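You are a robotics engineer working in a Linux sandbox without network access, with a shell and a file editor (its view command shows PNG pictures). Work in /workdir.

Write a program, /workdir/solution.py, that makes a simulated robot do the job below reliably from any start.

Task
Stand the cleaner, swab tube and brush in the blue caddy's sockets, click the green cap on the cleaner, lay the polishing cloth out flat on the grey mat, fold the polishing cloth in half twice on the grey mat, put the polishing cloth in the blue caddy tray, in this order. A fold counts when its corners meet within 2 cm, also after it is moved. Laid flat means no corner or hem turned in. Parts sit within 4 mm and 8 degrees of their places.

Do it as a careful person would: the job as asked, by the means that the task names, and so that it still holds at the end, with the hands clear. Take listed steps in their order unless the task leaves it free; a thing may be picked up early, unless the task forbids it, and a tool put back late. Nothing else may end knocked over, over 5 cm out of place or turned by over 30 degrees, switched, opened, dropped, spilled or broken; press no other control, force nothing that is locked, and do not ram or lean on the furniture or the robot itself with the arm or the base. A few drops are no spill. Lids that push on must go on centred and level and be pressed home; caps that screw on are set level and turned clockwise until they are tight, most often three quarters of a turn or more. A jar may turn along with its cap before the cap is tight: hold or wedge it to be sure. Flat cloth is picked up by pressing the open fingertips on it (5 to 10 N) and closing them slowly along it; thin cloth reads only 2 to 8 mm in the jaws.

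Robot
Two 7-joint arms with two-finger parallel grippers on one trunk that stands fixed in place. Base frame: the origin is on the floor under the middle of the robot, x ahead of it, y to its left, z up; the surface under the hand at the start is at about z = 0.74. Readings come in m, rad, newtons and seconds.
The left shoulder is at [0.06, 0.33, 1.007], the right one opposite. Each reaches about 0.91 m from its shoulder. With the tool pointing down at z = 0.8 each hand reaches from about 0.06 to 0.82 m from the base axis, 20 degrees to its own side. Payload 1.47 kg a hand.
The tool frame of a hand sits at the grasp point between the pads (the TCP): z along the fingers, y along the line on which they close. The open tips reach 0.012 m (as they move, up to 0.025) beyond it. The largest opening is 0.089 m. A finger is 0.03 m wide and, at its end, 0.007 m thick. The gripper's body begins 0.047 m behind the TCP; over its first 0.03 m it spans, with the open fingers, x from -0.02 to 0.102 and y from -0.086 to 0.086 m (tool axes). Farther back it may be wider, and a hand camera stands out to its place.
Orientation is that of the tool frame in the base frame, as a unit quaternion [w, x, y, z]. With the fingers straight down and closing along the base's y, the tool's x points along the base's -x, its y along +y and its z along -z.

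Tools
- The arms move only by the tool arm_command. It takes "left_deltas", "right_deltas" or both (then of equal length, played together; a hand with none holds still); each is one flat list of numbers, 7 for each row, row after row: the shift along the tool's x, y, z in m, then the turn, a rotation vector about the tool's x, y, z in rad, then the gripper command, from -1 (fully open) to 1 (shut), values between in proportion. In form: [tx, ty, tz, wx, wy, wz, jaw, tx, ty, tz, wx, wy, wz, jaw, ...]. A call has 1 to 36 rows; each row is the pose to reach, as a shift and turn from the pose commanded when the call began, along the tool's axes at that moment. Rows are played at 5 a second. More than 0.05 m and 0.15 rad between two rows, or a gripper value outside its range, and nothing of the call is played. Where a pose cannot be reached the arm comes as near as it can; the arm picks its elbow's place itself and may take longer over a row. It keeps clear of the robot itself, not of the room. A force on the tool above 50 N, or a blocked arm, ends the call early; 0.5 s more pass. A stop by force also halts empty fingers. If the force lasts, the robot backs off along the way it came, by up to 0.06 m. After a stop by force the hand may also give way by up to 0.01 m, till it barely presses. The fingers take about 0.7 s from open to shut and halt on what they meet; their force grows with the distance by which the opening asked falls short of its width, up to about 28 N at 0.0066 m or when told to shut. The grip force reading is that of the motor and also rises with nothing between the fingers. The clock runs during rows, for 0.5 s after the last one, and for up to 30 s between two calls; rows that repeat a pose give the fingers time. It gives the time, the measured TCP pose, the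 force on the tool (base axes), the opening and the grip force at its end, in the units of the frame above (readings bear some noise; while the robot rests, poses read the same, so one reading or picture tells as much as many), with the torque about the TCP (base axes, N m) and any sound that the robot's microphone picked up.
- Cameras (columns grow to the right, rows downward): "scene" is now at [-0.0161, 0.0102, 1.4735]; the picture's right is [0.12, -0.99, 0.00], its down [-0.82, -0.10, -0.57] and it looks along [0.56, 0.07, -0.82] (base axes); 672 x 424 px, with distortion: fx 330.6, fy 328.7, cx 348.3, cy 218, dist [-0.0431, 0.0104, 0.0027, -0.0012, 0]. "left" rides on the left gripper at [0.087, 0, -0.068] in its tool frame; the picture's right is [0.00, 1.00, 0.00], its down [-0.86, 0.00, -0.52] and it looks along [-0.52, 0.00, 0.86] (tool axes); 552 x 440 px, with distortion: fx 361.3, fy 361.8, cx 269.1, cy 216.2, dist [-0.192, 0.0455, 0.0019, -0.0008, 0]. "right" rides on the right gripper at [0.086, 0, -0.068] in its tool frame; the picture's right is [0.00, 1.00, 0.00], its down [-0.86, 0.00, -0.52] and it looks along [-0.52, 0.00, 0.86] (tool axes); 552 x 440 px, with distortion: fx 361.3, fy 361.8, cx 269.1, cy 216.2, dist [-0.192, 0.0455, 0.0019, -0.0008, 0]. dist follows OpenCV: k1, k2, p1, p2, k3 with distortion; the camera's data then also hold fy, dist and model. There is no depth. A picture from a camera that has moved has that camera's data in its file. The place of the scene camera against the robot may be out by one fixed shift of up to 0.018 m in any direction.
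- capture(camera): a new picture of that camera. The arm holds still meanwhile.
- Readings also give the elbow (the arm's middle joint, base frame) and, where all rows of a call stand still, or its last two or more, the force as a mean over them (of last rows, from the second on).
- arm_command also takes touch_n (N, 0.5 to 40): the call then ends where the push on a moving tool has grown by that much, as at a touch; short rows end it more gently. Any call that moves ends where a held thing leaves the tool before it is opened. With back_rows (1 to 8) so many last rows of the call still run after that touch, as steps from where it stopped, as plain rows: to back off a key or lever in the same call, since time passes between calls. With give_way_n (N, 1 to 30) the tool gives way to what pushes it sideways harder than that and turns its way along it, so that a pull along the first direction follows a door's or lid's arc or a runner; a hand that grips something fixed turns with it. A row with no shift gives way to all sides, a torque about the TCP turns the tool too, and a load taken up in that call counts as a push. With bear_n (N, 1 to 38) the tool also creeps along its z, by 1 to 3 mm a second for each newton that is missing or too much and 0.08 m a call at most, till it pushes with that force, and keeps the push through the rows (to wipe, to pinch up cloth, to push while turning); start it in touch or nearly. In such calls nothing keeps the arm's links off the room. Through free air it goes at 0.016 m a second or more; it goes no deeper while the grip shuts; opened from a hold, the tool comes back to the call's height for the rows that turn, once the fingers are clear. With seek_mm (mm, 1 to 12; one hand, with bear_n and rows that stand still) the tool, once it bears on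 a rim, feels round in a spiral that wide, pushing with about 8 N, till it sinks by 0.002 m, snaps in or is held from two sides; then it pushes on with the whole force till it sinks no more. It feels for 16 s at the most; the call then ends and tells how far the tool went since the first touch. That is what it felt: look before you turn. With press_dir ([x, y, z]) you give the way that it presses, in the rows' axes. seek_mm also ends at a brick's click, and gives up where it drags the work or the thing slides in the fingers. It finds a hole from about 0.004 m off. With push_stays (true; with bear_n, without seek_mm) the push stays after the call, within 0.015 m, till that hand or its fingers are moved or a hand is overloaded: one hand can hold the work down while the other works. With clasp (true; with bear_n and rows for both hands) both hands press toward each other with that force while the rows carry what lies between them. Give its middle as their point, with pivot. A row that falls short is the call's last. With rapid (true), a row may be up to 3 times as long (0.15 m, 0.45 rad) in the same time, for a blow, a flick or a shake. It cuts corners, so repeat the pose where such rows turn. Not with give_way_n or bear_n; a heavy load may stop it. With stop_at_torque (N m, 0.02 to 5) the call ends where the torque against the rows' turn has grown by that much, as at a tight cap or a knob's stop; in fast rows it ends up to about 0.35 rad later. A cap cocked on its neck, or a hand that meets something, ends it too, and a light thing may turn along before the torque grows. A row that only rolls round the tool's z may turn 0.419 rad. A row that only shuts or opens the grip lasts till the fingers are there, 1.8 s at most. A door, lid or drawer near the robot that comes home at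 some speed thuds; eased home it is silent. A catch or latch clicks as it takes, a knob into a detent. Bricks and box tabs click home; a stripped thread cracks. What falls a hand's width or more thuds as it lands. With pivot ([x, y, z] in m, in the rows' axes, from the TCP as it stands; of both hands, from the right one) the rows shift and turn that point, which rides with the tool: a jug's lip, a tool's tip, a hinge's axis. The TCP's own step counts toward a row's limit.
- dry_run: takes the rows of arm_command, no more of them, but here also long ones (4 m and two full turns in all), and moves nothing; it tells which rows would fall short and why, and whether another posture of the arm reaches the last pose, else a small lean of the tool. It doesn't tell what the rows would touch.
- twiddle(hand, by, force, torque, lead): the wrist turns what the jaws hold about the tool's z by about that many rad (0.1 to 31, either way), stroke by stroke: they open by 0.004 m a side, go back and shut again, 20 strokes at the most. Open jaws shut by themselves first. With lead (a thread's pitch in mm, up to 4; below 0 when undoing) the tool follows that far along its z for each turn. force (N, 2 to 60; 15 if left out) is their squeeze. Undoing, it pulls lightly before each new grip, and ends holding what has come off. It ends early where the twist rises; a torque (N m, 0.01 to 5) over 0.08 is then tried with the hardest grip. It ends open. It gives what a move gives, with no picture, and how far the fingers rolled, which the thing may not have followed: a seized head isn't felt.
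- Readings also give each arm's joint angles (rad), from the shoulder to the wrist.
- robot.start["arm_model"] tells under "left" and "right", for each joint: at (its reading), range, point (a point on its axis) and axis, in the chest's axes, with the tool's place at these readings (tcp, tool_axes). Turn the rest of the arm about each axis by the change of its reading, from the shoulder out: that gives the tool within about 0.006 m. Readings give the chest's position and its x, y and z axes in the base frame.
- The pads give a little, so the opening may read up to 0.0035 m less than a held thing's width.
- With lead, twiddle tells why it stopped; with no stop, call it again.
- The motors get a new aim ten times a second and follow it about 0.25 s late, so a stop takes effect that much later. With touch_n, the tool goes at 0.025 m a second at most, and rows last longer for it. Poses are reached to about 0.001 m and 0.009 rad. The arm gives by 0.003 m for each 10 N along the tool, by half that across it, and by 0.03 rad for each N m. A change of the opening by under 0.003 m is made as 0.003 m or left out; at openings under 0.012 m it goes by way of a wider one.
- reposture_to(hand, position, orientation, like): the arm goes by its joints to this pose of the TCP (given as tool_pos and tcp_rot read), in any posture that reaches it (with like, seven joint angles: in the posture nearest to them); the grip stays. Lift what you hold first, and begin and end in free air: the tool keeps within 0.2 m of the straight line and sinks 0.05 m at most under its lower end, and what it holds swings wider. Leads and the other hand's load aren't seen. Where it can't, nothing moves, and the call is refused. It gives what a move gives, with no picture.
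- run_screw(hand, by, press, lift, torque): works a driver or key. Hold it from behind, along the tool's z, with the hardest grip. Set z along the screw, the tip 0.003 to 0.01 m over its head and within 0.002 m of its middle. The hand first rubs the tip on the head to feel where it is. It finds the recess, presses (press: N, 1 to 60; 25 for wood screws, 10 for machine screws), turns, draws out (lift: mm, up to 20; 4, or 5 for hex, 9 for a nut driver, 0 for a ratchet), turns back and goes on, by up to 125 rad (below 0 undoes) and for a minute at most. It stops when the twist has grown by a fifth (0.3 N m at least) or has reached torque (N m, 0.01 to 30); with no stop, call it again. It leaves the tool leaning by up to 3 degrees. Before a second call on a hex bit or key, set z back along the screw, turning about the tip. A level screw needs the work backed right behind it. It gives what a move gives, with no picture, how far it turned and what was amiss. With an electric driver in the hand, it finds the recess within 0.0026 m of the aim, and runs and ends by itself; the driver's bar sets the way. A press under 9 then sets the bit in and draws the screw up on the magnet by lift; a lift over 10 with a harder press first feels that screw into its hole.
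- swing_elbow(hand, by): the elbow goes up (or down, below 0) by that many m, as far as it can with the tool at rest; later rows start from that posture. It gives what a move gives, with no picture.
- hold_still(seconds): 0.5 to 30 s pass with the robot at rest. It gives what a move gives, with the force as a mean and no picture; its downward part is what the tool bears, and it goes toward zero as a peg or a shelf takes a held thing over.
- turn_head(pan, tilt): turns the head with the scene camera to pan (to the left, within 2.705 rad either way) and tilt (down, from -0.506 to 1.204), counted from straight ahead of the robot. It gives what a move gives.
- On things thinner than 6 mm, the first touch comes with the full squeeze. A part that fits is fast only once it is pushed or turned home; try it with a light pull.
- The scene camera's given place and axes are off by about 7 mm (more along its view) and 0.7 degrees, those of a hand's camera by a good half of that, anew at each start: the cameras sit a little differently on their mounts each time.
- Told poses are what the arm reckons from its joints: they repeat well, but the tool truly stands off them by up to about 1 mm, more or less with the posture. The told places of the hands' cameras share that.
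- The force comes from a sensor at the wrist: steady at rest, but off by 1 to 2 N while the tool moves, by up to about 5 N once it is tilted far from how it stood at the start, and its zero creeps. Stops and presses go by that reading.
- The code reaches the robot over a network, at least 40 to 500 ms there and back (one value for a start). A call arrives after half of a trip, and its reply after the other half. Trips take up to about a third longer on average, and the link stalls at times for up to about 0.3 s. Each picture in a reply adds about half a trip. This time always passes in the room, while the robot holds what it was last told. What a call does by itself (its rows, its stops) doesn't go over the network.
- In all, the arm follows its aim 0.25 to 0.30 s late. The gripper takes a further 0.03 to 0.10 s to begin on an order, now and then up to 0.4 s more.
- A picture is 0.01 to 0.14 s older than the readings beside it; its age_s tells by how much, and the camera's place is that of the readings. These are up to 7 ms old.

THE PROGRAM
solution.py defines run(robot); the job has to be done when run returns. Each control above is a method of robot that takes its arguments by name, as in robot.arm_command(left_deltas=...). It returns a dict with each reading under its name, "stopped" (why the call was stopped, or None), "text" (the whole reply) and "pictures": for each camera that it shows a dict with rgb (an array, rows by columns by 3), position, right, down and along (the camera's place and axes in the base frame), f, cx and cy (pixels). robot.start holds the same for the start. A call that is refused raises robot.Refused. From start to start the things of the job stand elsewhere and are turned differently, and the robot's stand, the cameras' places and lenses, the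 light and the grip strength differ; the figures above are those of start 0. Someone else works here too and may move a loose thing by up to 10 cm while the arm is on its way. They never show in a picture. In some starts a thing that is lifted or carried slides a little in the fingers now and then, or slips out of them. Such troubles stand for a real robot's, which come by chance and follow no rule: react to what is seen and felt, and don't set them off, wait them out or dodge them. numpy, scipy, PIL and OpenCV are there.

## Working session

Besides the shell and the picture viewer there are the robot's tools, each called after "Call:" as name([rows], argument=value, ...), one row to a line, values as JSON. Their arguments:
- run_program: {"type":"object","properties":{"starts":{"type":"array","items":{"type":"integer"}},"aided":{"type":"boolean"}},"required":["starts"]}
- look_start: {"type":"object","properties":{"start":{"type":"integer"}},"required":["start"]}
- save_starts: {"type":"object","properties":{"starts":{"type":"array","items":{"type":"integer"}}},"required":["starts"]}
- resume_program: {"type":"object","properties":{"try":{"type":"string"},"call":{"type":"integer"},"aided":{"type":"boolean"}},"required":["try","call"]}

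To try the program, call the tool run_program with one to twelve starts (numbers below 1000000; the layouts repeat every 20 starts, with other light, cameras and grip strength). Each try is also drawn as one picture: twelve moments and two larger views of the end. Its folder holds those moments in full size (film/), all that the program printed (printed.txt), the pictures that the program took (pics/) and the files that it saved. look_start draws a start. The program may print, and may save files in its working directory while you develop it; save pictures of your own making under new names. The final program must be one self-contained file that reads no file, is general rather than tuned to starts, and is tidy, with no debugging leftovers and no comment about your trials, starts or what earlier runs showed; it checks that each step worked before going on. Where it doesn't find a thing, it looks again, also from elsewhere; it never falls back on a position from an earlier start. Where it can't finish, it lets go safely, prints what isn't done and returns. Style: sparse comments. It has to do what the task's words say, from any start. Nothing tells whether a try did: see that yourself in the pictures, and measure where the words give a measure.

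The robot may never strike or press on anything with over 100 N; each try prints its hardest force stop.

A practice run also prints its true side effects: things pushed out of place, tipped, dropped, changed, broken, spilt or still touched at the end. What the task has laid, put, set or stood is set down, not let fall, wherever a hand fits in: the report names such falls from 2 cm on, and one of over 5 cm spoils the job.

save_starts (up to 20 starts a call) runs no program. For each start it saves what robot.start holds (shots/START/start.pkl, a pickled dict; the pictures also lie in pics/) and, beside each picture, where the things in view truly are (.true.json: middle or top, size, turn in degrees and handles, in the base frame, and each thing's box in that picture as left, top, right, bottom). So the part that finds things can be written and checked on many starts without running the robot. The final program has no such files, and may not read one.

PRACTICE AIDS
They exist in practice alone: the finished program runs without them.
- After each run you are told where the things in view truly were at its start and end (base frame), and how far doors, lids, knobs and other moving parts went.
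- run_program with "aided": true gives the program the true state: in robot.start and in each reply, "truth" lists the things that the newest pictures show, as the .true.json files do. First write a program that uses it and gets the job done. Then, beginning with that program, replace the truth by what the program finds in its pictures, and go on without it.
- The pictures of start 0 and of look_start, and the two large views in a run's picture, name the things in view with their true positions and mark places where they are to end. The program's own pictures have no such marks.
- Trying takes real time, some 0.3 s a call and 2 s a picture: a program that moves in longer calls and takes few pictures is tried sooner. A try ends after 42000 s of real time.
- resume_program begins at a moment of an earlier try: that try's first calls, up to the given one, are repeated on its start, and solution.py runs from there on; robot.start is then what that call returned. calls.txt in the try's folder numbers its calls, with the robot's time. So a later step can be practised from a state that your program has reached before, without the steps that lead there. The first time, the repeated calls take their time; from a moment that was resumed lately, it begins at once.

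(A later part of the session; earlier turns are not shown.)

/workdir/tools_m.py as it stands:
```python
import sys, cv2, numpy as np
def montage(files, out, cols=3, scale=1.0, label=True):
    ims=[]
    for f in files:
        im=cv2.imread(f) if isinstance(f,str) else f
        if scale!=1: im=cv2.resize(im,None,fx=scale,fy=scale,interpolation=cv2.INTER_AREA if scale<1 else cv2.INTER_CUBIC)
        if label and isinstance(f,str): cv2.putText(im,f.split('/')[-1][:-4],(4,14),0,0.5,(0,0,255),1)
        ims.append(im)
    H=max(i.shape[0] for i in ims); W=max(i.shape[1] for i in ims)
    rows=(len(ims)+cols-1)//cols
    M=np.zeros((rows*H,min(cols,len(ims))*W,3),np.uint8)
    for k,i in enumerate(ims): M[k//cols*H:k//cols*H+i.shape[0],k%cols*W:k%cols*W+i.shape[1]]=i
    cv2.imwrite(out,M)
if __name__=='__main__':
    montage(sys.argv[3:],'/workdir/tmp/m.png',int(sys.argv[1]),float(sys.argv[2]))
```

```bash
cd /workdir; cat src/a_core.py src/d_bench.py src/z_dev.py
```

```text
"""Pack the cleaning caddy: stand the three items in their sockets, cap the cleaner,
spread the polishing cloth on the mat, fold it twice and put it in the tray."""
import itertools

import cv2
import numpy as np
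from scipy import ndimage
from scipy.optimize import least_squares
from scipy.spatial.transform import Rotation

OPEN = 0.0888
UP = np.array([0.0, 0.0, 1.0])


class Unfinished(Exception):
    pass


def unit(v):
    return v / max(np.linalg.norm(v), 1e-9)


def heading(angle):
    return np.array([np.cos(angle), np.sin(angle)])


def bearing(v):
    return float(np.arctan2(v[1], v[0]))


def perp(v):
    return np.array([-v[1], v[0]])


def nearest_turn(angle, to, period=2 * np.pi):
    return (angle - to + period / 2) % period - period / 2 + to


def lifted(xy, z):
    xy = np.asarray(xy, float)[..., :2]
    return np.concatenate([xy, np.full(xy.shape[:-1] + (1,), z)], -1)


def attitude(yaw, tilt=(0.0, 0.0)):
    """Tool axes for fingers down, turned by yaw, then swung towards the level vector tilt."""
    swing = Rotation.from_rotvec([tilt[1], -tilt[0], 0.0])
    return (swing * Rotation.from_euler("yz", [np.pi, yaw])).as_matrix()


def tip_reach(gap):
    """How far the fingertips stand beyond the TCP at this opening."""
    return float(np.interp(gap, [0, 0.015, 0.03, 0.05, 0.07, OPEN],
                           [0.0245, 0.0252, 0.0248, 0.0228, 0.0187, 0.0124]))


# ---------------------------------------------------------------- cameras

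class View:
    """A picture with its camera model; mount is a correction (shift, turn) in camera axes."""

    def __init__(self, picture, mount=np.zeros(6)):
        self.picture = picture
        self.rgb = np.asarray(picture["rgb"], np.uint8)
        axes = Rotation.from_matrix(np.array([picture[k] for k in ("right", "down", "along")]).T)
        self.origin = np.asarray(picture["position"], float) + axes.apply(mount[:3])
        self.axes = (axes * Rotation.from_rotvec(mount[3:])).as_matrix()
        self.focal = np.array([picture["f"], picture.get("fy", picture["f"])])
        self.centre = np.array([picture["cx"], picture["cy"]])
        self.dist = np.asarray(picture.get("dist", np.zeros(5)), float)

    def _distort(self, n):
        k1, k2, p1, p2, k3 = self.dist
        x, y = n[..., 0], n[..., 1]
        r = x * x + y * y
        gain = 1 + r * (k1 + r * (k2 + r * k3))
        return np.stack([x * gain + 2 * p1 * x * y + p2 * (r + 2 * x * x),
                         y * gain + p1 * (r + 2 * y * y) + 2 * p2 * x * y], -1)

    def project(self, points):
        local = (np.asarray(points, float) - self.origin) @ self.axes
        n = np.clip(local[..., :2] / np.maximum(local[..., 2:], 1e-4), -1.6, 1.6)
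        return self._distort(n) * self.focal + self.centre

    def rays(self, pixels):
        seen = (np.asarray(pixels, float) - self.centre) / self.focal
        n = seen.copy()
        for _ in range(15):
            n = n + seen - self._distort(n)
        return lifted(n, 1.0) @ self.axes.T

    def on_plane(self, pixels, z):
        rays = self.rays(pixels)
        return self.origin + rays * (z - self.origin[2]) / np.minimum(rays[..., 2:], -1e-3)

    def sample(self, image, points, outside=0):
        pixels = self.project(points).astype(np.float32)
        values = cv2.remap(image, pixels.reshape(-1, pixels.shape[-2], 2), None, cv2.INTER_LINEAR,
                           borderValue=(outside,) * 4)
        return values.reshape(pixels.shape[:-1] + image.shape[2:])


# ---------------------------------------------------------------- arms

class Hand:
    """One arm. A pose is [x, y, z, yaw, tilt x, tilt y, opening]."""

    def __init__(self, rig, name):
        self.rig, self.name = rig, name
        self.side = 1 if name == "left" else -1
        self.shoulder = np.array([0.06, 0.33 * self.side, 1.007])
        self.mount = np.zeros(6)
        self.gap = self.width if self.width > 0.01 else 0.0
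        self.busy = False

    def read(self, what):
        return np.array(self.rig.state[f"{self.name}_{what}"], float)

    @property
    def position(self):
        return self.read("tool_pos")

    @property
    def width(self):
        return float(self.read("grip_width"))

    @property
    def axes(self):
        return Rotation.from_quat(np.roll(self.read("tcp_rot"), -1)).as_matrix()

    @property
    def pose(self):
        axes = self.axes
        tilt = unit(axes[:2, 2]) * np.arccos(np.clip(-axes[2, 2], -1, 1))
        upright = attitude(0.0) @ attitude(0.0, tilt).T @ axes
        # The wrist joint's reading tells which whole turn the yaw is in.
        rough = self.easy_yaw(self.position) + self.side * self.read("joint angles")[6]
        return np.r_[self.position, nearest_turn(bearing(-upright[:, 0]), rough), tilt, self.gap]

    def easy_yaw(self, xy):
        """The yaw in the middle of the wrist's travel."""
        return bearing(np.asarray(xy)[:2] - self.shoulder[:2]) + self.side * np.pi

    def at(self, base=None, xy=None, z=None, yaw=None, tilt=None, gap=None):
        pose = np.array(self.pose if base is None else base, float)
        for where, value in ((slice(0, 2), xy), (2, z), (3, yaw), (slice(4, 6), tilt), (6, gap)):
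            if value is not None:
                pose[where] = np.asarray(value)[:2] if isinstance(where, slice) else value
        return pose

    def stretch(self, pose):
        """Distance from the shoulder to the wrist at this pose."""
        along = attitude(pose[3], pose[4:6])[:, 2]
        arm = pose[:3] - 0.247 * along - self.shoulder
        height = arm @ along
        return np.hypot(height, np.linalg.norm(arm - height * along) - 0.076)

    def leaned(self, pose, limit=0.62):
        """The pose, with the fingers swung outwards as far as the reach asks for."""
        pose = np.array(pose, float)
        outwards = unit(pose[:2] - self.shoulder[:2])
        for _ in range(60):
            if self.stretch(pose) <= limit:
                break
            pose[4:6] += 0.02 * outwards
        return pose

    def tips_at(self, point, yaw, gap, tilt=(0.0, 0.0), limit=0.63):
        """A pose within reach that has the fingertips at this point."""
        reach = tip_reach(gap)
        pose = self.leaned(np.r_[point + reach * UP, yaw, tilt, gap], limit)
        pose[:3] = point - reach * attitude(yaw, pose[4:6])[:, 2]
        return pose

    @property
    def tips(self):
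        return self.position + tip_reach(self.width) * self.axes[:, 2]

    def go(self, *poses, **options):
        return self.rig.move({self: poses}, **options)

    def grip(self, gaps, **options):
        """Rows that stand still and only work the fingers."""
        self.gap = gaps[-1]
        rows = [v for gap in gaps for v in (0, 0, 0, 0, 0, 0, jaw_command(gap))]
        return self.rig.call("arm_command", **{self.name + "_deltas": rows}, **options)

    def sink(self, depth, **options):
        """Rows that go straight down, slowly."""
        down = -UP @ self.axes
        rows = [float(v) for d in np.linspace(0, depth, 21)[1:] for v in (*d * down, 0, 0, 0, jaw_command(self.gap))]
        return self.rig.call("arm_command", **{self.name + "_deltas": rows}, **options)

    def look(self):
        return View(self.rig.call("capture", camera=self.name)["pictures"][self.name], self.mount)

    def viewpoint(self, target, height, yaw, slant=0.0):
        """A pose whose camera looks at target from this height, slant off the vertical."""
        tilt = heading(yaw) * (slant - 0.43)
        eye = np.asarray(target, float) + lifted(-heading(yaw) * height * np.tan(slant), height)
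        return np.r_[eye - attitude(yaw, tilt) @ [0.087, 0.0, -0.068], yaw, tilt, OPEN]


def jaw_command(gap):
    return float(np.clip(1 - 2 * gap / OPEN, -1, 1))


class Rig:
    def __init__(self, robot):
        self.robot = robot
        self.state = dict(robot.start)
        self.left, self.right = Hand(self, "left"), Hand(self, "right")
        self.hands = (self.left, self.right)

    def call(self, control, **arguments):
        reply = getattr(self.robot, control)(**arguments)
        self.state.update(reply)
        return reply

    def move(self, paths, step=0.04, **options):
        """Run the hands through their poses together. Returns None, or why they stopped."""
        hands = list(paths)
        knots = np.array([[hand.pose, *paths[hand]] for hand in hands]).swapaxes(0, 1)
        rows = []
        for a, b in zip(knots, knots[1:]):
            change = np.abs(b - a)
            count = max(np.linalg.norm(change[:, :3], axis=1).max() / step,
                        np.linalg.norm(change[:, 3:6], axis=1).max() / 0.125, change[:, 6].max() / 0.03)
            rows += list(np.linspace(a, b, max(int(np.ceil(count)), 1) + 1)[1:])
        for part in np.array_split(np.array(rows), -(-len(rows) // 36)):
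            deltas = {}
            for hand, poses in zip(hands, part.swapaxes(0, 1)):
                position, axes = hand.position, hand.axes
                deltas[hand.name + "_deltas"] = [float(v) for p in poses for v in (
                    *((p[:3] - position) @ axes),
                    *Rotation.from_matrix(axes.T @ attitude(p[3], p[4:6])).as_rotvec(), jaw_command(p[6]))]
                hand.gap = poses[-1, 6]
            reply = self.call("arm_command", **deltas, **options)
            if reply["stopped"]:
                return reply["stopped"]
            if "bear_n" not in options and any(np.linalg.norm(hand.position - pose[:3]) > 0.012
                                               for hand, pose in zip(hands, part[-1])):
                return "fell short"
        return None


# ---------------------------------------------------------------- the bench

ROUGH_HEIGHT = 0.74


def hands_gap(a, b, camera=0.075):
    """Level distance between the middle lines of two hands, each from its fingers to its camera."""
    lines = [pose[:2] - np.linspace(0, camera, 5)[:, None] * heading(pose[3]) for pose in (a, b)]
    return np.linalg.norm(lines[0][:, None] - lines[1], axis=-1).min()


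class Bench(Rig):
    """The robot at its bench: knows the mat, and where the hands wait."""

    mat = edge = None

    def other(self, hand):
        return self.right if hand is self.left else self.left

    def parked(self, hand):
        return hand.at(xy=(0.38, self.mat.centre[1] + hand.side * 0.38), z=1.02, yaw=hand.side * 2.7,
                       tilt=(0, 0), gap=OPEN)

    def raised(self, hand):
        return hand.leaned(hand.at(z=max(hand.position[2], self.mat.z + 0.15)))

    def park(self, *hands):
        return self.move({h: [self.raised(h), self.parked(h)] for h in hands})

    def unwind(self):
        """Bring back upright an elbow that has wandered, before the shoulder runs out of travel."""
        wound = [hand for hand in self.hands if abs(hand.read("joint angles")[2]) > 0.9]
        if not wound or any(hand.busy for hand in self.hands):
            return
        self.park(*self.hands)
        for hand in wound:
            pose = self.parked(hand)
            out = bearing(pose[:2] - hand.shoulder[:2])
            like = [-hand.side * out, -0.3, 0, 2.0, 0, 1.2, hand.side * (pose[3] - hand.easy_yaw(pose))]
            before = hand.read("joint angles")
            try:
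                self.call("reposture_to", hand=hand.name, position=pose[:3].tolist(), like=[float(q) for q in like],
                          orientation=np.roll(Rotation.from_matrix(attitude(pose[3])).as_quat(), 1).tolist())
            except self.robot.Refused as refusal:
                log('REFUSED', refusal)
                self.call("swing_elbow", hand=hand.name, by=0.3)
            log('UNWIND', hand.name, before, np.array(like), hand.read("joint angles"))

    def alone(self, hand, *poses):
        """Take one hand through these poses while the other, unless it is busy, makes room."""
        self.unwind()
        other = self.other(hand)
        paths = {hand: [self.raised(hand), *poses]}
        if not other.busy and np.linalg.norm(other.position - self.parked(other)[:3]) > 0.02:
            paths[hand].insert(0, self.raised(hand))
            paths[other] = [self.raised(other)] + [self.parked(other)] * (len(poses) + 1)
        return self.move(paths) and hand.go(*poses)

    def approach(self, poses, up):
        """Bring the hands to this height above their poses. Two hands turn while they are well apart."""
        def above(hand, height, aside=0.0):
            pose = poses[hand]
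            return hand.leaned(hand.at(pose, xy=pose[:2] + aside * hand.side * self.mat.left, z=pose[2] + height), 0.645)
        if len(poses) == 1:
            hand, = poses
            return self.alone(hand, above(hand, 0.13), above(hand, up))
        if hands_gap(self.left.pose, self.right.pose, 0) < 0.32:
            self.move({h: [self.raised(h), h.leaned(h.at(self.raised(h), xy=h.position[:2] + 0.08 * h.side * self.mat.left))]
                       for h in poses})
        self.unwind()
        return self.move({h: [self.raised(h), above(h, 0.13, 0.09), above(h, 0.12), above(h, up)] for h in poses})

    def picture(self, hand, aim, height, yaw, slant):
        self.alone(hand, hand.leaned(hand.viewpoint(lifted(aim, self.mat.z), height, yaw, slant)))
        return hand.look()

    def find_mat(self):
        self.mat = rough_mat(View(self.state["pictures"]["scene"]), ROUGH_HEIGHT)
        if not self.mat:
            self.mat = Mat(0.55, 0.0, ROUGH_HEIGHT, 0.0)
        for ahead, left in ((0, 0), (0, 0.15), (0, -0.15), (-0.1, 0), (0.1, 0)):
            aim = self.mat.point(ahead, left)
            found = rough_mat(self.picture(self.left, aim, 0.42, np.pi, 0.1), ROUGH_HEIGHT)
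            if found:
                return found
        raise Unfinished("the grey mat is not in sight")

    def feel_table(self):
        hand = self.right
        pose = hand.tips_at(self.mat.point(-0.02, -0.05, 0.02), -np.pi, 0.0)
        self.alone(hand, hand.at(pose, z=pose[2] + 0.12), pose)
        if not hand.go(hand.at(pose, z=pose[2] - 0.04), step=0.002, touch_n=3):
            raise Unfinished("the table is not where it should be")
        return hand.tips[2]

    def survey(self):
        """Find the mat and the table's near edge, and calibrate both hand cameras on the mat."""
        self.mat = self.find_mat()
        self.mat.z = self.feel_table(); log('TOUCH', self.mat.z)
        shots = [[], []]
        for offset in (0.0, 0.5, -0.5):
            for hand, pictures in zip(self.hands[::-1], shots[::-1]):
                for turn, height, slant in ((-1.3, 0.4, 0.35), (0, 0.42, 0.1), (0, 0.28, 0.45), (1.3, 0.34, 0.0)):
                    yaw = hand.easy_yaw(self.mat.centre) + (turn + offset) * hand.side
                    pictures.append(self.picture(hand, self.mat.centre, height, yaw, slant).picture)
            mat, mounts = calibrate(shots, self.mat)
            edges = [table_edge(View(p, m), mat) for pictures, m in zip(shots, mounts) for p in pictures]
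            if any(edges):
                self.mat, (self.left.mount, self.right.mount) = mat, mounts
                self.edge = np.median([e for e in edges if e])
                log('MAT', self.mat.centre, self.mat.z, self.mat.angle, *mounts, self.edge, edges)
                return
        raise Unfinished("the edges of the grey mat and of the table are not clear")


# ---------------------------------------------------------------- DEV
import pickle as _pk, time as _tm
_T0 = _tm.time(); _LOG = open('log.txt', 'w'); TRUTH = {}; _N = [0]
def log(*a):
    with np.printoptions(precision=4, suppress=True, linewidth=200):
        print('[%d]' % _N[0], *a, file=_LOG, flush=True)
_call = Rig.call
def _dev_call(self, control, **a):
    r = _call(self, control, **a); _N[0] += 1
    for t in r.get('truth') or []: TRUTH[t['name']] = t
    if control == 'capture':
        c = a['camera']; h = {'left': self.left, 'right': self.right}.get(c)
        p = dict(r['pictures'][c]); p['rgb'] = None
        _pk.dump(dict(pic=p, mount=h.mount if h else np.zeros(6), truth=dict(TRUTH), state={k: v for k, v in self.state.items() if k not in ('pictures', 'arm_model', 'truth', 'text')}), open('v%03d_%s.pkl' % (_N[0], c), 'wb'))
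        t = TRUTH.get('polishing cloth')
        if t and 'own_corners' in t: log('  pic', c, t['own_corners'], t['lies_open'], t['top_z'])
    else:
        opts = {k: v for k, v in a.items() if not k.endswith('_deltas')}
        for h in self.hands:
            if h.name + '_deltas' in a or a.get('hand') == h.name:
                log('  .', h.name[0], 't%.0f r%.0f' % (r['time'], _tm.time() - _T0), np.round(h.pose, 3), 'w', h.width, 'F', h.read('force'), opts or '', (r['stopped'] or '')[:90], '|' + r['text'].split('\n')[-1][:200] if not r['text'].split('\n')[-1].startswith(('head', 'stopped')) else '')
    return r
Rig.call = _dev_call
_init = Rig.__init__
def _dev_init(self, robot):
    _init(self, robot)
    for t in robot.start.get('truth') or []: TRUTH[t['name']] = t
Rig.__init__ = _dev_init
_KEYS = {0.4514: 0, 0.4545: 1, 0.4513: 2, 0.3882: 3, 0.4318: 4, 0.3903: 5, 0.4376: 6, 0.483: 7, 0.4424: 8, 0.438: 9, 0.4608: 15, 0.4254: 11, 0.4566: 12, 0.3902: 13, 0.439: 14, 0.3803: 16, 0.3904: 17, 0.3743: 18, 0.4682: 19}
def which(rig): return _KEYS.get(rig.robot.start['left_tool_pos'][0], -1)
def gaps(tag, *more):
    t = TRUTH.get('polishing cloth')
    if not t: return log('SEE', tag, *more)
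    C = np.array(t['own_corners']); log('SEE', tag, t['lies_open'], np.round([1000 * np.linalg.norm(C[k] - C[k - 1]) for k in range(4)]), np.round([1000 * np.linalg.norm(C[k] - C[k - 2]) for k in range(2)]), 'z', np.round(1000 * (C[:, 2] - 0.74)), *more)
_NAMES = {'cleaner': 'screen cleaner', 'swab tube': 'swab tube', 'brush': 'dust brush', 'cap': 'cleaner cap'}
def true_foot(item, foot):
    t = TRUTH.get(_NAMES[item.name])
    if not t: return ''
    p = np.r_[t['centre'][:2], t['foot_top_z'][0]]
    return 'true %s' % p if foot is None else 'err %s' % np.round(1000 * (foot - p), 1)
BUDGET = 6000
def over_budget(): return _tm.time() - _T0 > BUDGET
def log_spread(c, outline, grips):
    q = outline.quad(); gaps('area %.4f' % outline.area, [(int(k.angle), int(1000 * k.blunt), [int(100 * l) for l in k.lengths]) for k in outline.corners if k.angle < 125], len(outline.hems()), len(grips), np.round(1000 * np.linalg.norm(q - np.roll(q, 1, 0), axis=1)), np.round(1000 * np.abs(c.mat.local(outline.ring)).max()))
def log_fold(c, name, o):
    tag = {'fold_once': 'fold1', 'raise_ridge': 'fold-tent', 'fold_again': 'fold2', 'stow': 'tray', 'pat': 'fold2p'}[name]
    t = TRUTH.get('polishing cloth'); g = ''
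    if t:
        C = np.array(t['own_corners']); D = np.sort(np.linalg.norm(C[:, None] - C, axis=-1)[np.triu_indices(4, 1)]); g = 'G%d' % round(1000 * (D[-1] if tag in ('fold2', 'fold2p', 'tray') else D[1]))
        log('LOC', tag, np.round(1000 * c.mat.local(C)).astype(int).tolist(), np.round(1000 * (C[:, 2] - 0.74)))
    log('SEE', tag, g, '%dx%d' % tuple(np.round(1000 * o.size())), 'a%d' % round(1e4 * o.area), 'c%d' % round(1000 * o.chamfer(o.quad()[3])))
    if tag in ('fold2', 'tray') and CLOSEUP:
        h = c.left if tag == 'fold2' else c.right; c.view(h, o.quad()[3] * 0.75 + o.centre * 0.25, 0, 0.3, 0.2); log('CLOSE', tag)
CLOSEUP = False
_run = run
def run(robot):
    try: _run(robot)
    except Exception:
        import traceback; log(traceback.format_exc())
```

```bash
cd /workdir; cat src/c_cloth_see.py; cat exp/pts.py exp/g2.py exp/g3.py exp/rs.py
```

```text
# ---------------------------------------------------------------- seeing the cloth

CLOTH_SIDE = 0.30


def yellowness(rgb):
    """About 1 on the cloth, 0 elsewhere, and in proportion across its outline."""
    rgb = cv2.GaussianBlur(rgb.astype(np.float32), (0, 0), 0.6)
    red, green, blue = np.moveaxis(rgb, -1, 0)
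    excess = np.minimum(red, green) - blue
    sure = (excess > 0.25 * rgb.max(-1) + 4) & (green > 0.68 * red) & (green < 1.2 * red)
    weight = cv2.erode(sure.astype(np.float32), np.ones((3, 3)))
    level = cv2.blur(excess * weight, (9, 9)) / (cv2.blur(weight, (9, 9)) + 1e-6)
    edge = np.clip(excess / np.maximum(level, 20), 0, 1) * (level > 0)
    return np.maximum(edge, weight)


class Corner:
    """A bend of the outline: its tip, the two edges leaving it, and where they stop running straight."""

    def __init__(self, ring, index):
        arms = [ring[(index + way * np.arange(1, 330)) % len(ring)] for way in (1, -1)]
        middles = [arm[6:36].mean(0) for arm in arms]
        self.edges = [np.linalg.svd(arm[6:36] - m, full_matrices=False)[2][0] for arm, m in zip(arms, middles)]
        self.edges = [e * np.sign(e @ (m - ring[index])) for e, m in zip(self.edges, middles)]
        self.angle = np.degrees(np.arccos(np.clip(self.edges[0] @ self.edges[1], -1, 1)))
        self.inward = unit(self.edges[0] + self.edges[1])
        run = np.linalg.lstsq(np.array([self.edges[0], -self.edges[1]]).T, middles[1] - middles[0], rcond=None)[0]
        self.tip = ring[index]
        self.blunt = np.linalg.norm(middles[0] + run[0] * self.edges[0] - self.tip)
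        self.ends = []
        for arm in arms:
            for n in range(12, len(arm), 3):
                if np.abs((arm[6:n] - arm[6]) @ perp(unit(arm[n] - arm[6]))).max() > 0.002 + 0.00002 * n:
                    break
            self.ends.append(arm[n - 5])
        self.lengths = [np.linalg.norm(end - self.tip) for end in self.ends]
        self.square = 72 < self.angle < 108 and min(self.lengths) > 0.03 and self.blunt < 0.008


class Outline:
    """The cloth's outline on the table top, counter-clockwise in steps of 1 mm."""

    CELL = 0.001

    def __init__(self, view, centre, z):
        self.view, self.z = view, z
        self.grid = plan_grid(centre, 0.4, self.CELL, z)
        plan = view.sample(yellowness(view.rgb), self.grid)
        mask = cv2.morphologyEx((plan > 0.5).astype(np.uint8), cv2.MORPH_OPEN, np.ones((3, 3)))
        contours = cv2.findContours(mask, cv2.RETR_EXTERNAL, cv2.CHAIN_APPROX_NONE)[0]
        contour = max(contours, key=cv2.contourArea, default=np.zeros((1, 1, 2), np.int32))
        self.mask = cv2.drawContours(np.zeros_like(mask), [contour], -1, 1, -1)
        self.area = self.mask.sum() * self.CELL ** 2
        self.corners = []
        if self.area < 0.004:
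            return
        self.centre = self.grid[self.mask > 0].mean(0)[:2]
        ring = ndimage.gaussian_filter1d(self.grid[contour[:, 0, 1], contour[:, 0, 0], :2], 1.5, 0, mode="wrap")
        if cv2.contourArea(ring.astype(np.float32), True) < 0:
            ring = ring[::-1]
        run = np.r_[0, np.cumsum(np.linalg.norm(np.diff(ring, axis=0), axis=1))]
        self.ring = ring = np.stack([np.interp(np.arange(0, run[-1], 0.001), run, c) for c in ring.T], -1)
        before, after = ring - np.roll(ring, 16, 0), np.roll(ring, -16, 0) - ring
        turn = np.arctan2(np.sum(perp(before.T).T * after, 1), np.sum(before * after, 1))
        peaks = (turn == ndimage.maximum_filter1d(turn, 31, mode="wrap")) & (turn > 0.6)
        self.corners = [Corner(ring, i) for i in np.flatnonzero(peaks)]

    def depth(self, xy):
        """How far inside the outline this point lies."""
        return cv2.pointPolygonTest(self.ring.astype(np.float32), tuple(map(float, xy)), True)

    def is_cut(self):
        """Whether the outline runs into the border of the picture."""
        pixels = self.view.project(lifted(self.ring, self.z))
        return pixels.min() < 3 or (self.view.rgb.shape[1::-1] - pixels).min() < 4

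    def farthest(self, origin):
        return self.ring[np.argmax(np.linalg.norm(self.ring - origin, axis=1))]

    def corner_near(self, xy, within=0.025):
        near = [c for c in self.corners if np.linalg.norm(c.tip - xy) < within]
        return min(near, key=lambda c: np.linalg.norm(c.tip - xy), default=None)

    def hems(self):
        """Pairs of square corners that one whole hem joins."""
        square = [c for c in self.corners if c.square]
        return [(a, b) for a in square for b in square
                if -0.03 < np.linalg.norm(b.tip - a.tip) - CLOTH_SIDE < 0.012
                and min(a.edges[0] @ unit(b.tip - a.tip), b.edges[1] @ unit(a.tip - b.tip)) > 0.96]

    def box(self):
        """Corners of the smallest rectangle round the outline."""
        return cv2.boxPoints(cv2.minAreaRect(self.ring.astype(np.float32) * 1000)) / 1000.0

    def size(self):
        """Short and long side of that rectangle."""
        return np.sort(cv2.minAreaRect(self.ring.astype(np.float32) * 1000)[1]) / 1000

    def quad(self):
        """The four outermost points, counter-clockwise from the near right one."""
        box = self.box()
        tips = [self.ring[np.argmax(self.ring @ (unit(box[k] - box[k - 1]) + unit(box[k] - box[k - 3])))]
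                for k in range(4)]
        return np.array(sorted(tips, key=lambda p: bearing(p - self.centre)))

    def chamfer(self, tip):
        """Length of the cut across this corner of a stack: how far the corners of its layers lie apart, at least."""
        box = self.box()
        k = np.argmin(np.linalg.norm(box - tip, axis=1))
        u, v = unit(box[k] - box[k - 1]), unit(box[k] - box[k - 3])
        return np.linalg.norm(self.ring[np.argmax(self.ring @ (3 * u + v))] - self.ring[np.argmax(self.ring @ (u + 3 * v))])
PTS = {
  100: ((0.5203, 0.0404, 0.7397, 0.0024), [-0.0002, 0.0008, -0.0009, -0.0037, -0.0027, -0.0044], [0.0008, 0.0003, -0.0019, -0.0017, 0.0041, 0.0049], -0.219, (0.5507, -0.2618, 0.0)),
  101: ((0.5202, -0.0091, 0.74, 0.0012), [-0.0032, -0.0034, 0.0039, -0.0021, 0.0003, 0.0019], [0.0004, 0.0002, 0.0057, 0.0021, -0.0012, 0.0007], -0.219, (0.5466, -0.3049, 0.0262)),
  102: ((0.5194, 0.1401, 0.7402, -0.0012), [0.0004, 0.0002, -0.0079, 0.0053, 0.0019, -0.0032], [0.0012, -0.0005, 0.0021, -0.0014, 0.0056, 0.0045], -0.219, (0.5507, -0.1611, 0.0)),
  103: ((0.4702, -0.009, 0.7398, 0.0035), [-0.0002, -0.0007, -0.0005, 0.0062, -0.0008, -0.0105], [-0.0034, -0.0033, 0.0068, -0.0008, 0.0101, -0.0039], -0.2185, (0.5009, -0.3109, 0.0)),
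  104: ((0.5212, 0.0391, 0.7404, -0.0044), [-0.0006, 0.0021, 0.0033, -0.0028, 0.0041, 0.007], [0.0042, -0.0038, -0.0116, -0.0006, -0.0072, 0.0029], -0.22, (0.5498, -0.2649, -0.0262)),
  105: ((0.4709, -0.0094, 0.7398, 0.0003), [0.0015, 0.0014, 0.0025, -0.0039, -0.0004, 0.0028], [-0.0006, -0.0007, -0.0041, -0.0078, 0.0066, -0.0016], -0.219, (0.5007, -0.3117, 0.0)),
  106: ((0.5207, 0.0392, 0.74, 0.0047), [-0.0004, 0.0018, -0.0081, 0.001, -0.0019, -0.0049], [0.0059, 0.0035, 0.0029, -0.0056, 0.0033, -0.0086], -0.219, (0.5521, -0.2632, 0.0262)),
  107: ((0.5675, 0.0897, 0.7402, -0.0086), [0.0031, 0.0017, -0.004, -0.0047, -0.0078, 0.0117], [-0.0018, 0.0013, -0.0052, 0.0026, -0.004, 0.0101], -0.218, (0.5891, -0.2128, 0.0262)),
  108: ((0.5214, 0.0396, 0.7394, -0.0031), [-0.0016, -0.0008, -0.0056, -0.0051, -0.0006, -0.0031], [-0.0013, -0.0029, 0.0108, -0.0094, -0.0051, 0.0068], -0.219, (0.5511, -0.2599, 0.0)),
  109: ((0.5195, 0.0398, 0.7405, -0.0026), [-0.0007, 0.002, -0.0068, 0.0022, 0.0025, 0.0003], [-0.0017, 0.0028, 0.0036, -0.001, 0.0029, 0.0043], -0.219, (0.5437, -0.258, -0.0262)),
  110: ((0.5207, -0.0587, 0.74, 0.0018), [0.0035, -0.0044, 0.0071, -0.0024, 0.0029, -0.0023], [0.0009, 0.0003, -0.0051, -0.0058, 0.0071, -0.0044], -0.219, (0.5526, -0.3565, 0.0)),
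  111: ((0.5187, 0.0907, 0.7399, 0.0024), [-0.0053, -0.0003, -0.0042, 0.0007, 0.0028, -0.0071], [0.0024, 0.0044, 0.0084, -0.0038, -0.0034, 0.0134], -0.218, (0.5458, -0.2096, 0.0262)),
}
def resumed(robot, mat, ml, mr, edge, caddy=None):
    j = Bench(robot); j.mat = Mat(*mat); j.left.mount, j.right.mount = np.array(ml), np.array(mr); j.edge = edge
    c = Folding(j, Caddy(np.array(caddy[:2]), caddy[2])); c.where = j.mat.centre
    return c
def guarded(f):
    def run(robot):
        try: f(robot)
        except Exception:
            import traceback; log(traceback.format_exc())
    return run
def loc(c, tag, shot=True):
    if shot: c.bench.call('capture', camera='scene')
    C = np.array(TRUTH['polishing cloth']['own_corners']); log('LOC', tag, np.round(1000 * c.mat.local(C)).astype(int).tolist(), np.round(1000 * (C[:, 2] - 0.74)))
CLOSEUP = False
def ridge(c, o, bias=0.003, h=0.07):
    hand, (fold, out, yaw) = c.left, c.middle_line(o)
    c.pinch({hand: hand.tips_at(lifted(fold - 0.017 * out + bias * perp(out), c.mat.z), yaw, 0.04)})
    hand.go(*[hand.at(z=c.mat.z + up) for up in (h, h, h - 0.008)], step=0.012); c.release()
    o = c.look(); log_fold(c, 'raise_ridge', o); return o
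def regrip(c, o, hem=0.0, up=0.006, bias=0.003):
    hand, (_, out, yaw) = c.left, c.middle_line(o)
    P = lambda gap, z=up: hand.tips_at(lifted(o.quad().mean(0) - hem * out + bias * perp(out), c.mat.z + z), yaw, gap)
    c.bench.approach({hand: P(0.06, 0)}, up + 0.008)
    hand.go(P(0.06, up + 0.002), *map(P, np.r_[np.linspace(0.054, 0, 10), 0, 0, 0]))
    hand.go(hand.at(z=hand.position[2] + 0.03), step=0.015); hand.busy = True; log('PINCH', 'mid', [hand.width])
    here = c.take_up(yaw - c.mat.angle - 1.5 * np.pi); c.carry((*here, 0.165, c.swing), step=0.025)
def straight(c, left=0.05, end=0.12, hang=0.14):
    c.comb(left, hang, (end - 0.15, left, 0.025, 0), (end - 0.03, left, 0.014, 0), (end, left, 0.012, 0)); loc(c, 'straight')
def pivot(c, left=0.05, end=0.12, radius=0.115, more=0.02):
    arc = [(end - radius * (1 - np.cos(t)), left - radius * np.sin(t), 0.012, -t) for t in np.linspace(0, np.pi / 2, 13)[1:]]
    c.carry(*arc, (end - radius, left - radius - more, 0.008, -np.pi / 2), step=0.02); c.where = c.mat.point(0, -0.02)[:2]
def fin(c):
    c.release(0.03); o = c.look(); log_fold(c, 'fold_again', o); return o
def begin(robot, s):
    c = resumed(robot, *PTS[s]); o = c.look(); log_fold(c, 'fold_once', o); return c, o
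def side(c, aim, yaw=-0.2, d=0.11, slant=1.1):
    R = c.right; R.go(R.leaned(R.viewpoint(aim, d, yaw, slant))); R.look()
def regrip2(c, o, inset=0.018, up=0.004, lift=0.03, shots=True):
    hand, (_, out, yaw) = c.left, c.middle_line(o); t = o.quad(); hem = (t[0] + t[3]) / 2 + inset * out; mid = t.mean(0)
    P = lambda xy, gap, z: hand.tips_at(lifted(xy, c.mat.z + z), yaw, gap)
    c.bench.approach({hand: P(hem, 0.06, 0)}, up + 0.008)
    hand.go(P(hem, 0.06, up + 0.002), *[P(hem, g, up) for g in np.r_[np.linspace(0.054, 0, 10), 0, 0, 0]]); log('PINCH', 'hem', [hand.width])
    if shots: side(c, lifted(mid, c.mat.z))
    hand.go(P(hem, 0, lift), P(hem, 0, lift), P(hem, 0, lift - 0.005), step=0.012)
    if shots: c.right.look()
    hand.go(*[P(hem, g, lift - 0.005) for g in (0.01, 0.02, 0.03, 0.04)], P(mid, 0.05, lift - 0.005), P(mid, 0.05, 0.014), step=0.02)
    if shots: c.right.look()
    hand.go(*[P(mid, g, 0.012) for g in np.r_[np.linspace(0.044, 0, 8), 0, 0, 0]])
    hand.go(hand.at(z=hand.position[2] + 0.03), step=0.015); hand.busy = True; log('PINCH', 'mid', [hand.width])
    if shots: c.right.look()
    here = c.take_up(yaw - c.mat.angle - 1.5 * np.pi); c.carry((*here, 0.165, c.swing), step=0.025)
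    if shots: c.right.go(c.right.at(z=c.right.position[2] + 0.07)); c.right.look(); loc(c, 'hang', False); c.bench.park(c.right)
def leanlay(c, lean=0.55, run=0.025):
    h = c.left; a, l = c.mat.local(h.tips); yaw = h.pose[3]
    P = lambda d, t, up, g=0.0: h.tips_at(c.mat.point(a, l - d, up), yaw, g, t * c.mat.left, 0.645)
    h.go(P(0.004, lean / 2, 0.009), P(0.008, lean, 0.009), P(run, lean, 0.009), step=0.01); loc(c, 'leaned'); log('PINCH', 'lean', h.pose[4:6])
    h.go(*[P(run, lean, 0.009 + 0.3 * g, g) for g in (0.005, 0.01, 0.015, 0.015)], P(run + 0.02, lean, 0.04, 0.015), step=0.015); h.busy = False
def pat(c, o, secs=20):
    t = o.quad(); inw = unit(o.centre - t[3]); h = c.left
    P = lambda d, up: h.tips_at(lifted(t[3] + d * inw, c.mat.z + up), nearest_turn(bearing(inw) + np.pi / 2, h.easy_yaw(t[3]), np.pi), 0.0, limit=0.645)
    c.bench.approach({h: P(0.035, 0)}, 0.03); h.go(P(0.028, 0.014), P(0.014, 0.008), step=0.006); h.grip([0.0] * 8, bear_n=5)
    c.bench.call('hold_still', seconds=secs); h.go(h.at(z=h.position[2] + 0.04))
    o = c.look(); log_fold(c, 'fold_again', o); return o
@guarded
def run(robot):
    c, o = begin(robot, 102); o = ridge(c, o, 0.0); regrip2(c, o, up=0.007, shots=False); straight(c); pivot(c, more=0.005); loc(c, 'pivot'); leanlay(c); o = fin(c); side(c, c.mat.point(0, -0.03))
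def resumed(robot, mat, ml, mr, edge, caddy=None):
    j = Bench(robot); j.mat = Mat(*mat); j.left.mount, j.right.mount = np.array(ml), np.array(mr); j.edge = edge
    c = Folding(j, Caddy(j.mat.point(0.033, -0.305)[:2] if caddy is None else np.array(caddy[:2]), 0.0 if caddy is None else caddy[2])); c.where = j.mat.centre
    return c
S1 = ((0.5202, -0.0108, 0.7403, 0.0002), [-0.0003, 0.0024, -0.0015, 0.0017, 0.0006, 0.0034], [-0.0004, 0.0004, -0.001, -0.0046, -0.0046, -0.0018], -0.219, (0.5458, -0.3062, -0.026))
def guarded(f):
    def run(robot):
        try: f(robot)
        except Exception:
            import traceback; log(traceback.format_exc())
    return run
S16 = ((0.5199, 0.039, 0.74, 0.0011), [0.0003, -0.0029, 0.0039, -0.0069, -0.0025, 0.0029], [-0.0055, 0.0008, 0.0013, -0.0027, -0.0032, 0.0084], -0.219)
S9 = ((0.5208, 0.0394, 0.7392, 0.002), [-0.0021, -0.0026, 0.0115, -0.0003, -0.0049, -0.0022], [0.0011, -0.0028, -0.0008, -0.0033, 0.0062, 0.0074], -0.219)
S13 = ((0.5203, 0.1394, 0.7401, -0.0017), [-0.0014, -0.0019, -0.0041, 0.0009, -0.0061, 0.0031], [0.0012, -0.0004, 0.0044, 0.0001, -0.0056, -0.0028], -0.219)
S14 = ((0.5701, 0.0404, 0.74, 0.0047), [-0.0007, -0.0007, -0.0004, 0.0002, -0.0013, 0.0031], [0.0035, 0.0018, 0.0068, -0.0027, -0.0069, -0.0114], -0.219)
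S12 = ((0.5692, -0.0585, 0.7399, -0.0023), [0.0017, -0.0007, 0.0059, -0.0036, -0.0004, -0.0028], [-0.0041, 0.0011, 0.0037, -0.0047, 0.0019, -0.0067], -0.218)
def from_log(run):
    import re
    L = open('/workdir/runs/%s/log.txt' % run).read(); m = re.search(r'MAT \[(.*?)\] (\S+) (\S+) \[(.*?)\] \[(.*?)\] (\S+)', L); f = lambda s: [round(float(v), 4) for v in s.split()]
    c = re.findall(r'CADDY \[(.*?)\] (\S+)', L)[-1]
    return (tuple(f(' '.join(m.group(1, 2, 3)))), f(m.group(4)), f(m.group(5)), f(m.group(6))[0], tuple(f(' '.join(c))))
```

```bash
cd /workdir; python tl.py runs/034_* 2>/dev/null | cut -c1-900; cat tl.py
```

```text
034_start112 SEEK 0.0008 #110 023/0.28 OPEN ul p0:24 p1:24 s228 #131 043/0.52 OPEN p0:24 p0:28 s264 ur #152 046/0.53 HEM p0:28,32 s188 #162 061/0.71 HEM p0:24,24 s258 #172 071/0.82 WIPE #178 079/0.92 WIPE #184 084/0.97 SHIFT #189 084/0.98 p0:24,24 s245 #201 fold1 G8 149x301 a438 c7 p0:41 #208 fold-tent G7 169x270 a378 c6 phem:48 pmid:41 pend:36 #221 fold2 G45 144x155 a211 c18 #228 fold2p G45 144x155 a212 c18 REDO p0:32 p0:24 s209 ur #247 034/0.41 OPEN p0:36 p1:36 s224 #268 032/0.37 OPEN p0:24 p0:32 s245 #285 042/0.48 OPEN p0:2 p0:28 s285 #304 028/0.34
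034_start113 ul #113 025/0.3 OPEN p0:23 p0:0.0101 s242 #130 075/0.86 WIPE #136 077/0.88 WIPE #144 070/0.82 HEM p0:23,27 s248 ur #156 074/0.85 WIPE #162 072/0.84 WIPE #168 072/0.82 HEM p0:23,23 s255 #178 074/0.84 WIPE #184 086/0.97 ul p0:23,23 s247 #198 fold1 G4 150x301 a441 c2 p0:43 #205 fold-tent G4 168x263 a377 c3 phem:43 pmid:0.0125 #214 fold2 G212 155x218 a324 c2 REDO #216 032/0.37 OPEN p0:23 p0:35 s217 #233 039/0.46 OPEN p0:2 p0:2 s260 ur #252 077/0.88 WIPE ul #260 082/0.94 WIPE #266 083/0.95 HEM p0:27,27 s255 #276 074/0.84 WIPE #284 083/0.95 SMOOTH #293 086/0.99 p0:27,23 s244 #305 fold1 G18 150x300 a442 c13 p0:43 #312 fold-tent G18 173x270 a381 c12 phem:43 pmid:0.0109 #321 fold2 G197 157x196 a282 c24 REDO p0:31 p0:12 s254 #338 041/0.48 OPEN p0:23 p0:27 s231 #355 038/0.44 OPEN p0:31 p0:27 s254 ur #374 039/0.47
034_start114 ul ur #114 021/0.25 OPEN p0:41 p0:24 s230 #131 045/0.53 OPEN p0:24 p0:27 s236 #148 071/0.83 WIPE ur #156 085/0.98 SMOOTH #165 086/1.0 SHIFT #170 087/0.98 p0:24,24 s244 #182 fold1 G6 149x297 a439 c4 p0:41 #189 fold-tent G6 172x270 a379 c4 phem:36 pmid:41 pend:36 #202 fold2 G13 152x155 a228 c13 #209 fold2p G12 153x154 a228 c10 pscoop:48 pin:48 #219 tray G15 151x153 a225 c13
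034_start115 #109 022/0.26 OPEN p0:28 p0:24 s233 #126 067/0.78 WIPE #132 074/0.85 WIPE #140 076/0.87 HEM p0:24,24 s257 #150 073/0.85 WIPE ur #158 087/0.98 p0:24,24 s251 #170 fold1 G7 151x299 a442 c5 p0:52 #177 fold-tent G7 168x270 a386 c4 phem:44 pmid:4 pend:4 #190 fold2 G13 150x155 a227 c11 #197 fold2p G14 150x155 a226 c10 pscoop:4 pin:48 #207 tray G10 150x152 a225 c4
034_start116 ul SEEK 9.9999 TOP 0.00120 #116 027/0.32 OPEN p0:29 p0:77 s248 #133 048/0.57 HEM p0:2,2 s231 #143 067/0.77 WIPE #151 081/0.93 WIPE #157 083/0.95 SMOOTH ur #168 086/1.0 SHIFT #173 087/1.0 p0:24,24 s245 #185 fold1 G13 151x299 a443 c5 p0:4 #192 fold-tent G13 175x268 a379 c5 phem:35 pmid:4 pend:35 #205 fold2 G20 153x154 a226 c5 #212 fold2p G20 152x153 a226 c4 pscoop:44 pin:48 #222 tray G9 152x152 a226 c3
034_start117 SEEK -0.000 SEEK 0.0015 TOP 0.00100 #117 023/0.26 OPEN ul p0:23 p1:23 s253 #138 051/0.59 HEM p0:23,23 s259 #148 073/0.83 WIPE #154 079/0.9 WIPE #162 086/0.98 SHIFT ur #169 087/0.97 p0:23,23 s245 #181 fold1 G5 151x303 a445 c4 p0:44 #188 fold-tent G5 172x267 a379 c3 phem:48 pmid:57 pend:53 #201 fold2 G41 153x168 a248 c9 #208 fold2p G40 154x167 a248 c12 REDO p0:23 p0:92 s197 #225 027/0.32 OPEN p0:4 p0:23 s261 ur #244 052/0.6 HEM p0:23,23 s256 #254 071/0.81 WIPE #260 088/0.99 p0:23,23 s246 #272 fold1 G10 152x302 a447 c3 p0:57 #279 fold-tent G10 172x277 a394 c4 phem:36 pmid:4 pend:4 #292 fold2 G22 157x158 a234 c23 #299 fold2p G22 156x158 a234 c24 REDO p0:23 p0:27 s201 #316 047/0.54
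034_start118 ul ur SEEK 0.0 [- #114 024/0.27 OPEN p0:26 p0:2 s223 #131 047/0.55 HEM p0:23,23 s217 #141 070/0.8 WIPE #147 084/0.96 p0:23,23 s250 #159 fold1 G12 150x299 a442 c5 p0:4 #166 fold-tent G12 175x275 a383 c6 phem:36 pmid:4 pend:4 #179 fold2 G14 151x156 a227 c11 #186 fold2p G14 151x154 a227 c12 pscoop:33 pin:36 #196 tray G42 159x163 a237 c41 REDO p0:0.0 #202 022/0.27 OPEN
034_start119 ul ur SEEK -0.000 #123 022/0.25 OPEN p0:27 p0:2 s233 #140 051/0.61 HEM p0:25,25 s260 #150 072/0.83 WIPE #156 086/0.98 p0:25,25 s249 #168 fold1 G8 150x298 a441 c5 p0:47 #175 fold-tent G7 174x275 a385 c5 phem:35 pmid:47 pend:45 #188 fold2 G14 154x158 a230 c16 #195 fold2p G14 153x157 a230 c16 pscoop:45 pin:47 #205 tray G14 154x156 a230 c17
034_start120 ul #111 023/0.27 OPEN p0:73 p0:2 s219 #128 040/0.47 OPEN p0:23 STOP@135(pinch False) #140 024/0.29 OPEN p0:26 p0:2 s215 #157 043/0.49 OPEN p0:23 p0:76 s219 ur #176 051/0.59 HEM ul p0:23,23 s205 #188 056/0.64 HEM p0:23,26 s207 #198 070/0.81 WIPE ur #206 082/0.93 SMOOTH #215 085/0.96 p0:23,23 s246 #227 fold1 G19 150x306 a444 c4 p0:2 #234 fold-tent G18 161x282 a395 c5 phem:0.0116 pmid:33 pend:33 ul #249 fold2 G28 158x168 a245 c27 #256 fold2p G28 159x168 a246 c27 REDO p0:17 p1:43 s261 #275 060/0.69 OPEN p0:23 p1:4 s228 #296 025/0.3 OPEN p0:4 p0:5 s269 #313 025/0.3 OPEN p0:26 p0:0.0 ur #330 030/0.36 OPEN p0:36 p0:33 s233 ul #351 029/0.35
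034_start121 SEEK 0.0143 SEEK 0.0004 #116 023/0.27 OPEN p0:23 p0:35 s236 #133 047/0.56 HEM p0:23,23 s253 #143 073/0.84 WIPE #149 086/0.98 ur p0:23,23 s244 #163 fold1 G8 148x303 a424 c3 REDO #165 042/0.49 OPEN p0:31 p0:27 s237 #182 040/0.47 OPEN p0:23 p0:23 s270 ur #201 052/0.61 HEM p0:23,23 s224 #211 068/0.78 WIPE #217 078/0.89 WIPE #223 085/0.98 HEM p0:23,23 s250 #233 074/0.85 WIPE ur #241 074/0.85 WIPE #247 086/0.97 p0:23,23 s248 #259 fold1 G9 150x301 a443 c3 p0:55 #266 fold-tent G9 167x271 a382 c4 phem:47 pmid:43 pend:39 #279 fold2 G10 152x153 a224 c4 #286 fold2p G11 151x152 a223 c5 pscoop:43 pin:47 #296 tray G6 152x152 a226 c9
034_start126 ur SEEK 0.0038 SEEK 0.0002 SEEK 0.0002 #144 020/0.24 OPEN p0:24 p0:24 s255 ur #163 046/0.55 HEM p0:24,56 s153 #173 052/0.6 HEM p0:24,0.0 #179 052/0.6 HEM p0:24,24 s204 #189 064/0.74 WIPE #197 084/0.96 WIPE #203 084/0.95 SMOOTH STOP@203(press None) #208 083/0.93 HEM p0:24,24 s252 #218 074/0.84 WIPE #224 086/0.99 p0:24,24 s247 #236 fold1 G7 150x298 a445 c9 p0:4 #243 fold-tent G7 174x277 a389 c9 phem:43 pmid:43 pend:4 #256 fold2 G14 152x158 a228 c13 ul #265 fold2p G15 151x156 a227 c13 pscoop:32 pin:32 #275 tray G9 151x154 a226 c9
034_start127 ul SEEK -0.000 #112 023/0.26 OPEN p0:24 p0:2 s222 #129 049/0.58 HEM p0:24,24 s218 #139 071/0.81 WIPE #147 085/0.97 WIPE #153 087/0.99 SHIFT #158 086/0.98 p0:24,24 s247 #170 fold1 G6 150x300 a440 c6 p0:4 #177 fold-tent G6 171x270 a380 c6 phem:4 pmid:44 pend:4 #190 fold2 G12 153x155 a227 c5 #197 fold2p G11 153x154 a226 c4 pscoop:56 pin:52 #207 tray G10 152x153 a227 c8
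import sys,re
for r in sys.argv[1:]:
    out=[]
    for l in open(r+'/log.txt'):
        m=re.match(r'\[(\d+)\] (.*)',l)
        if not m:
            if 'Error' in l or 'Unfinished' in l and 'raise' not in l: out.append(l.strip()[:70])
            continue
        n,t=m.groups()
        if t.startswith('SEE area'): a=t.split(); out.append('#%s %s/%s'%(n,a[2][2:5],a[3]))
        elif t.startswith(('SEE fold','SEE tray','SEE chk')): out.append('#%s '%n+re.sub(r'\.|\s+(?=\s)|(?<=\[) +','',t[4:]))
        elif t.startswith('ACT'): out.append(t.split()[1].upper())
        elif t.startswith('PINCH'): out.append('p'+re.sub(r'0\.00|[\[\] ]','',t[6:].replace(' [',':')))
        elif t.startswith('SPAN'): out.append('s'+t.split()[1][2:5])
        elif t.startswith('STOP'): out.append('STOP@%s(%s)'%(n,t[5:60]))
        elif t.startswith(('UNWIND','REFUSED')): out.append(t[0].lower()+t.split()[1][0])
        elif t.startswith(('SEEK','TOP')): out.append(t[:11])
    print(r.split('/')[-1],' '.join(out))
```

```bash
cd /workdir; cat tv.py; R=runs; python tv.py 4 0.2 0.0011 $R/034_start113/v205_*.pkl $R/034_start113/v214_*.pkl $R/034_start113/v312_*.pkl $R/034_start113/v321_*.pkl $R/034_start117/v188_*.pkl $R/034_start117/v201_*.pkl $R/034_start112/v208_*.pkl $R/034_start112/v221_*.pkl $R/034_start114/v189_*.pkl $R/034_start114/v202_*.pkl $R/034_start120/v234_*.pkl $R/034_start121/v163_*.pkl
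```

```text
import sys,glob,pickle,os
sys.path.insert(0,'/workdir/src')
from a_core import *
from tools_m import montage
def load(f):
    d=pickle.load(open(f,'rb')); run,name=os.path.split(f); n=int(name[1:4]); cam=name[5:-4]
    if 1:
        A=sorted(glob.glob(f'{run}/v*_{cam}.pkl')); B=sorted(glob.glob(f'{run}/pics/*_{cam}.png'))[-len(A):]; g=B[A.index(f)]
    d['pic']['rgb']=cv2.imread(g)[:,:,::-1].copy(); d['view']=View(d['pic'],d['mount']); return d
def topim(d,c=None,half=0.22,res=0.0015,mark=True,label=''):
    v=d['view']; t=d['truth'].get('polishing cloth')
    if c is None: c=t['centre'] if t else v.on_plane([276,200],0.74)
    n=int(2*half/res); a,b=np.meshgrid(np.arange(n),np.arange(n))
    im=v.sample(v.rgb,np.stack([c[0]+half-b*res,c[1]+half-a*res,np.full(a.shape,0.742)],-1))[:,:,::-1].copy()
    if t and mark:
        for k,Q in enumerate(t['own_corners']):
            P=v.on_plane(v.project(Q),0.742); q=(int(round((c[1]+half-P[1])/res)),int(round((c[0]+half-P[0])/res)))
            cv2.circle(im,q,2,(0,0,255),1); cv2.putText(im,'%d:%d'%(k,round(1000*(Q[2]-0.74))),(q[0]+4,q[1]),0,0.35,(0,0,255),1)
    cv2.putText(im,label,(3,12),0,0.4,(255,0,0),1)
    return im
if __name__=='__main__':
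    cols=int(sys.argv[1]); half=float(sys.argv[2]); res=float(sys.argv[3])
    montage([topim(load(f),None,half,res,label=f.split('start')[-1][:-4]) for f in sys.argv[4:]],'/workdir/tmp/m.png',cols)
```

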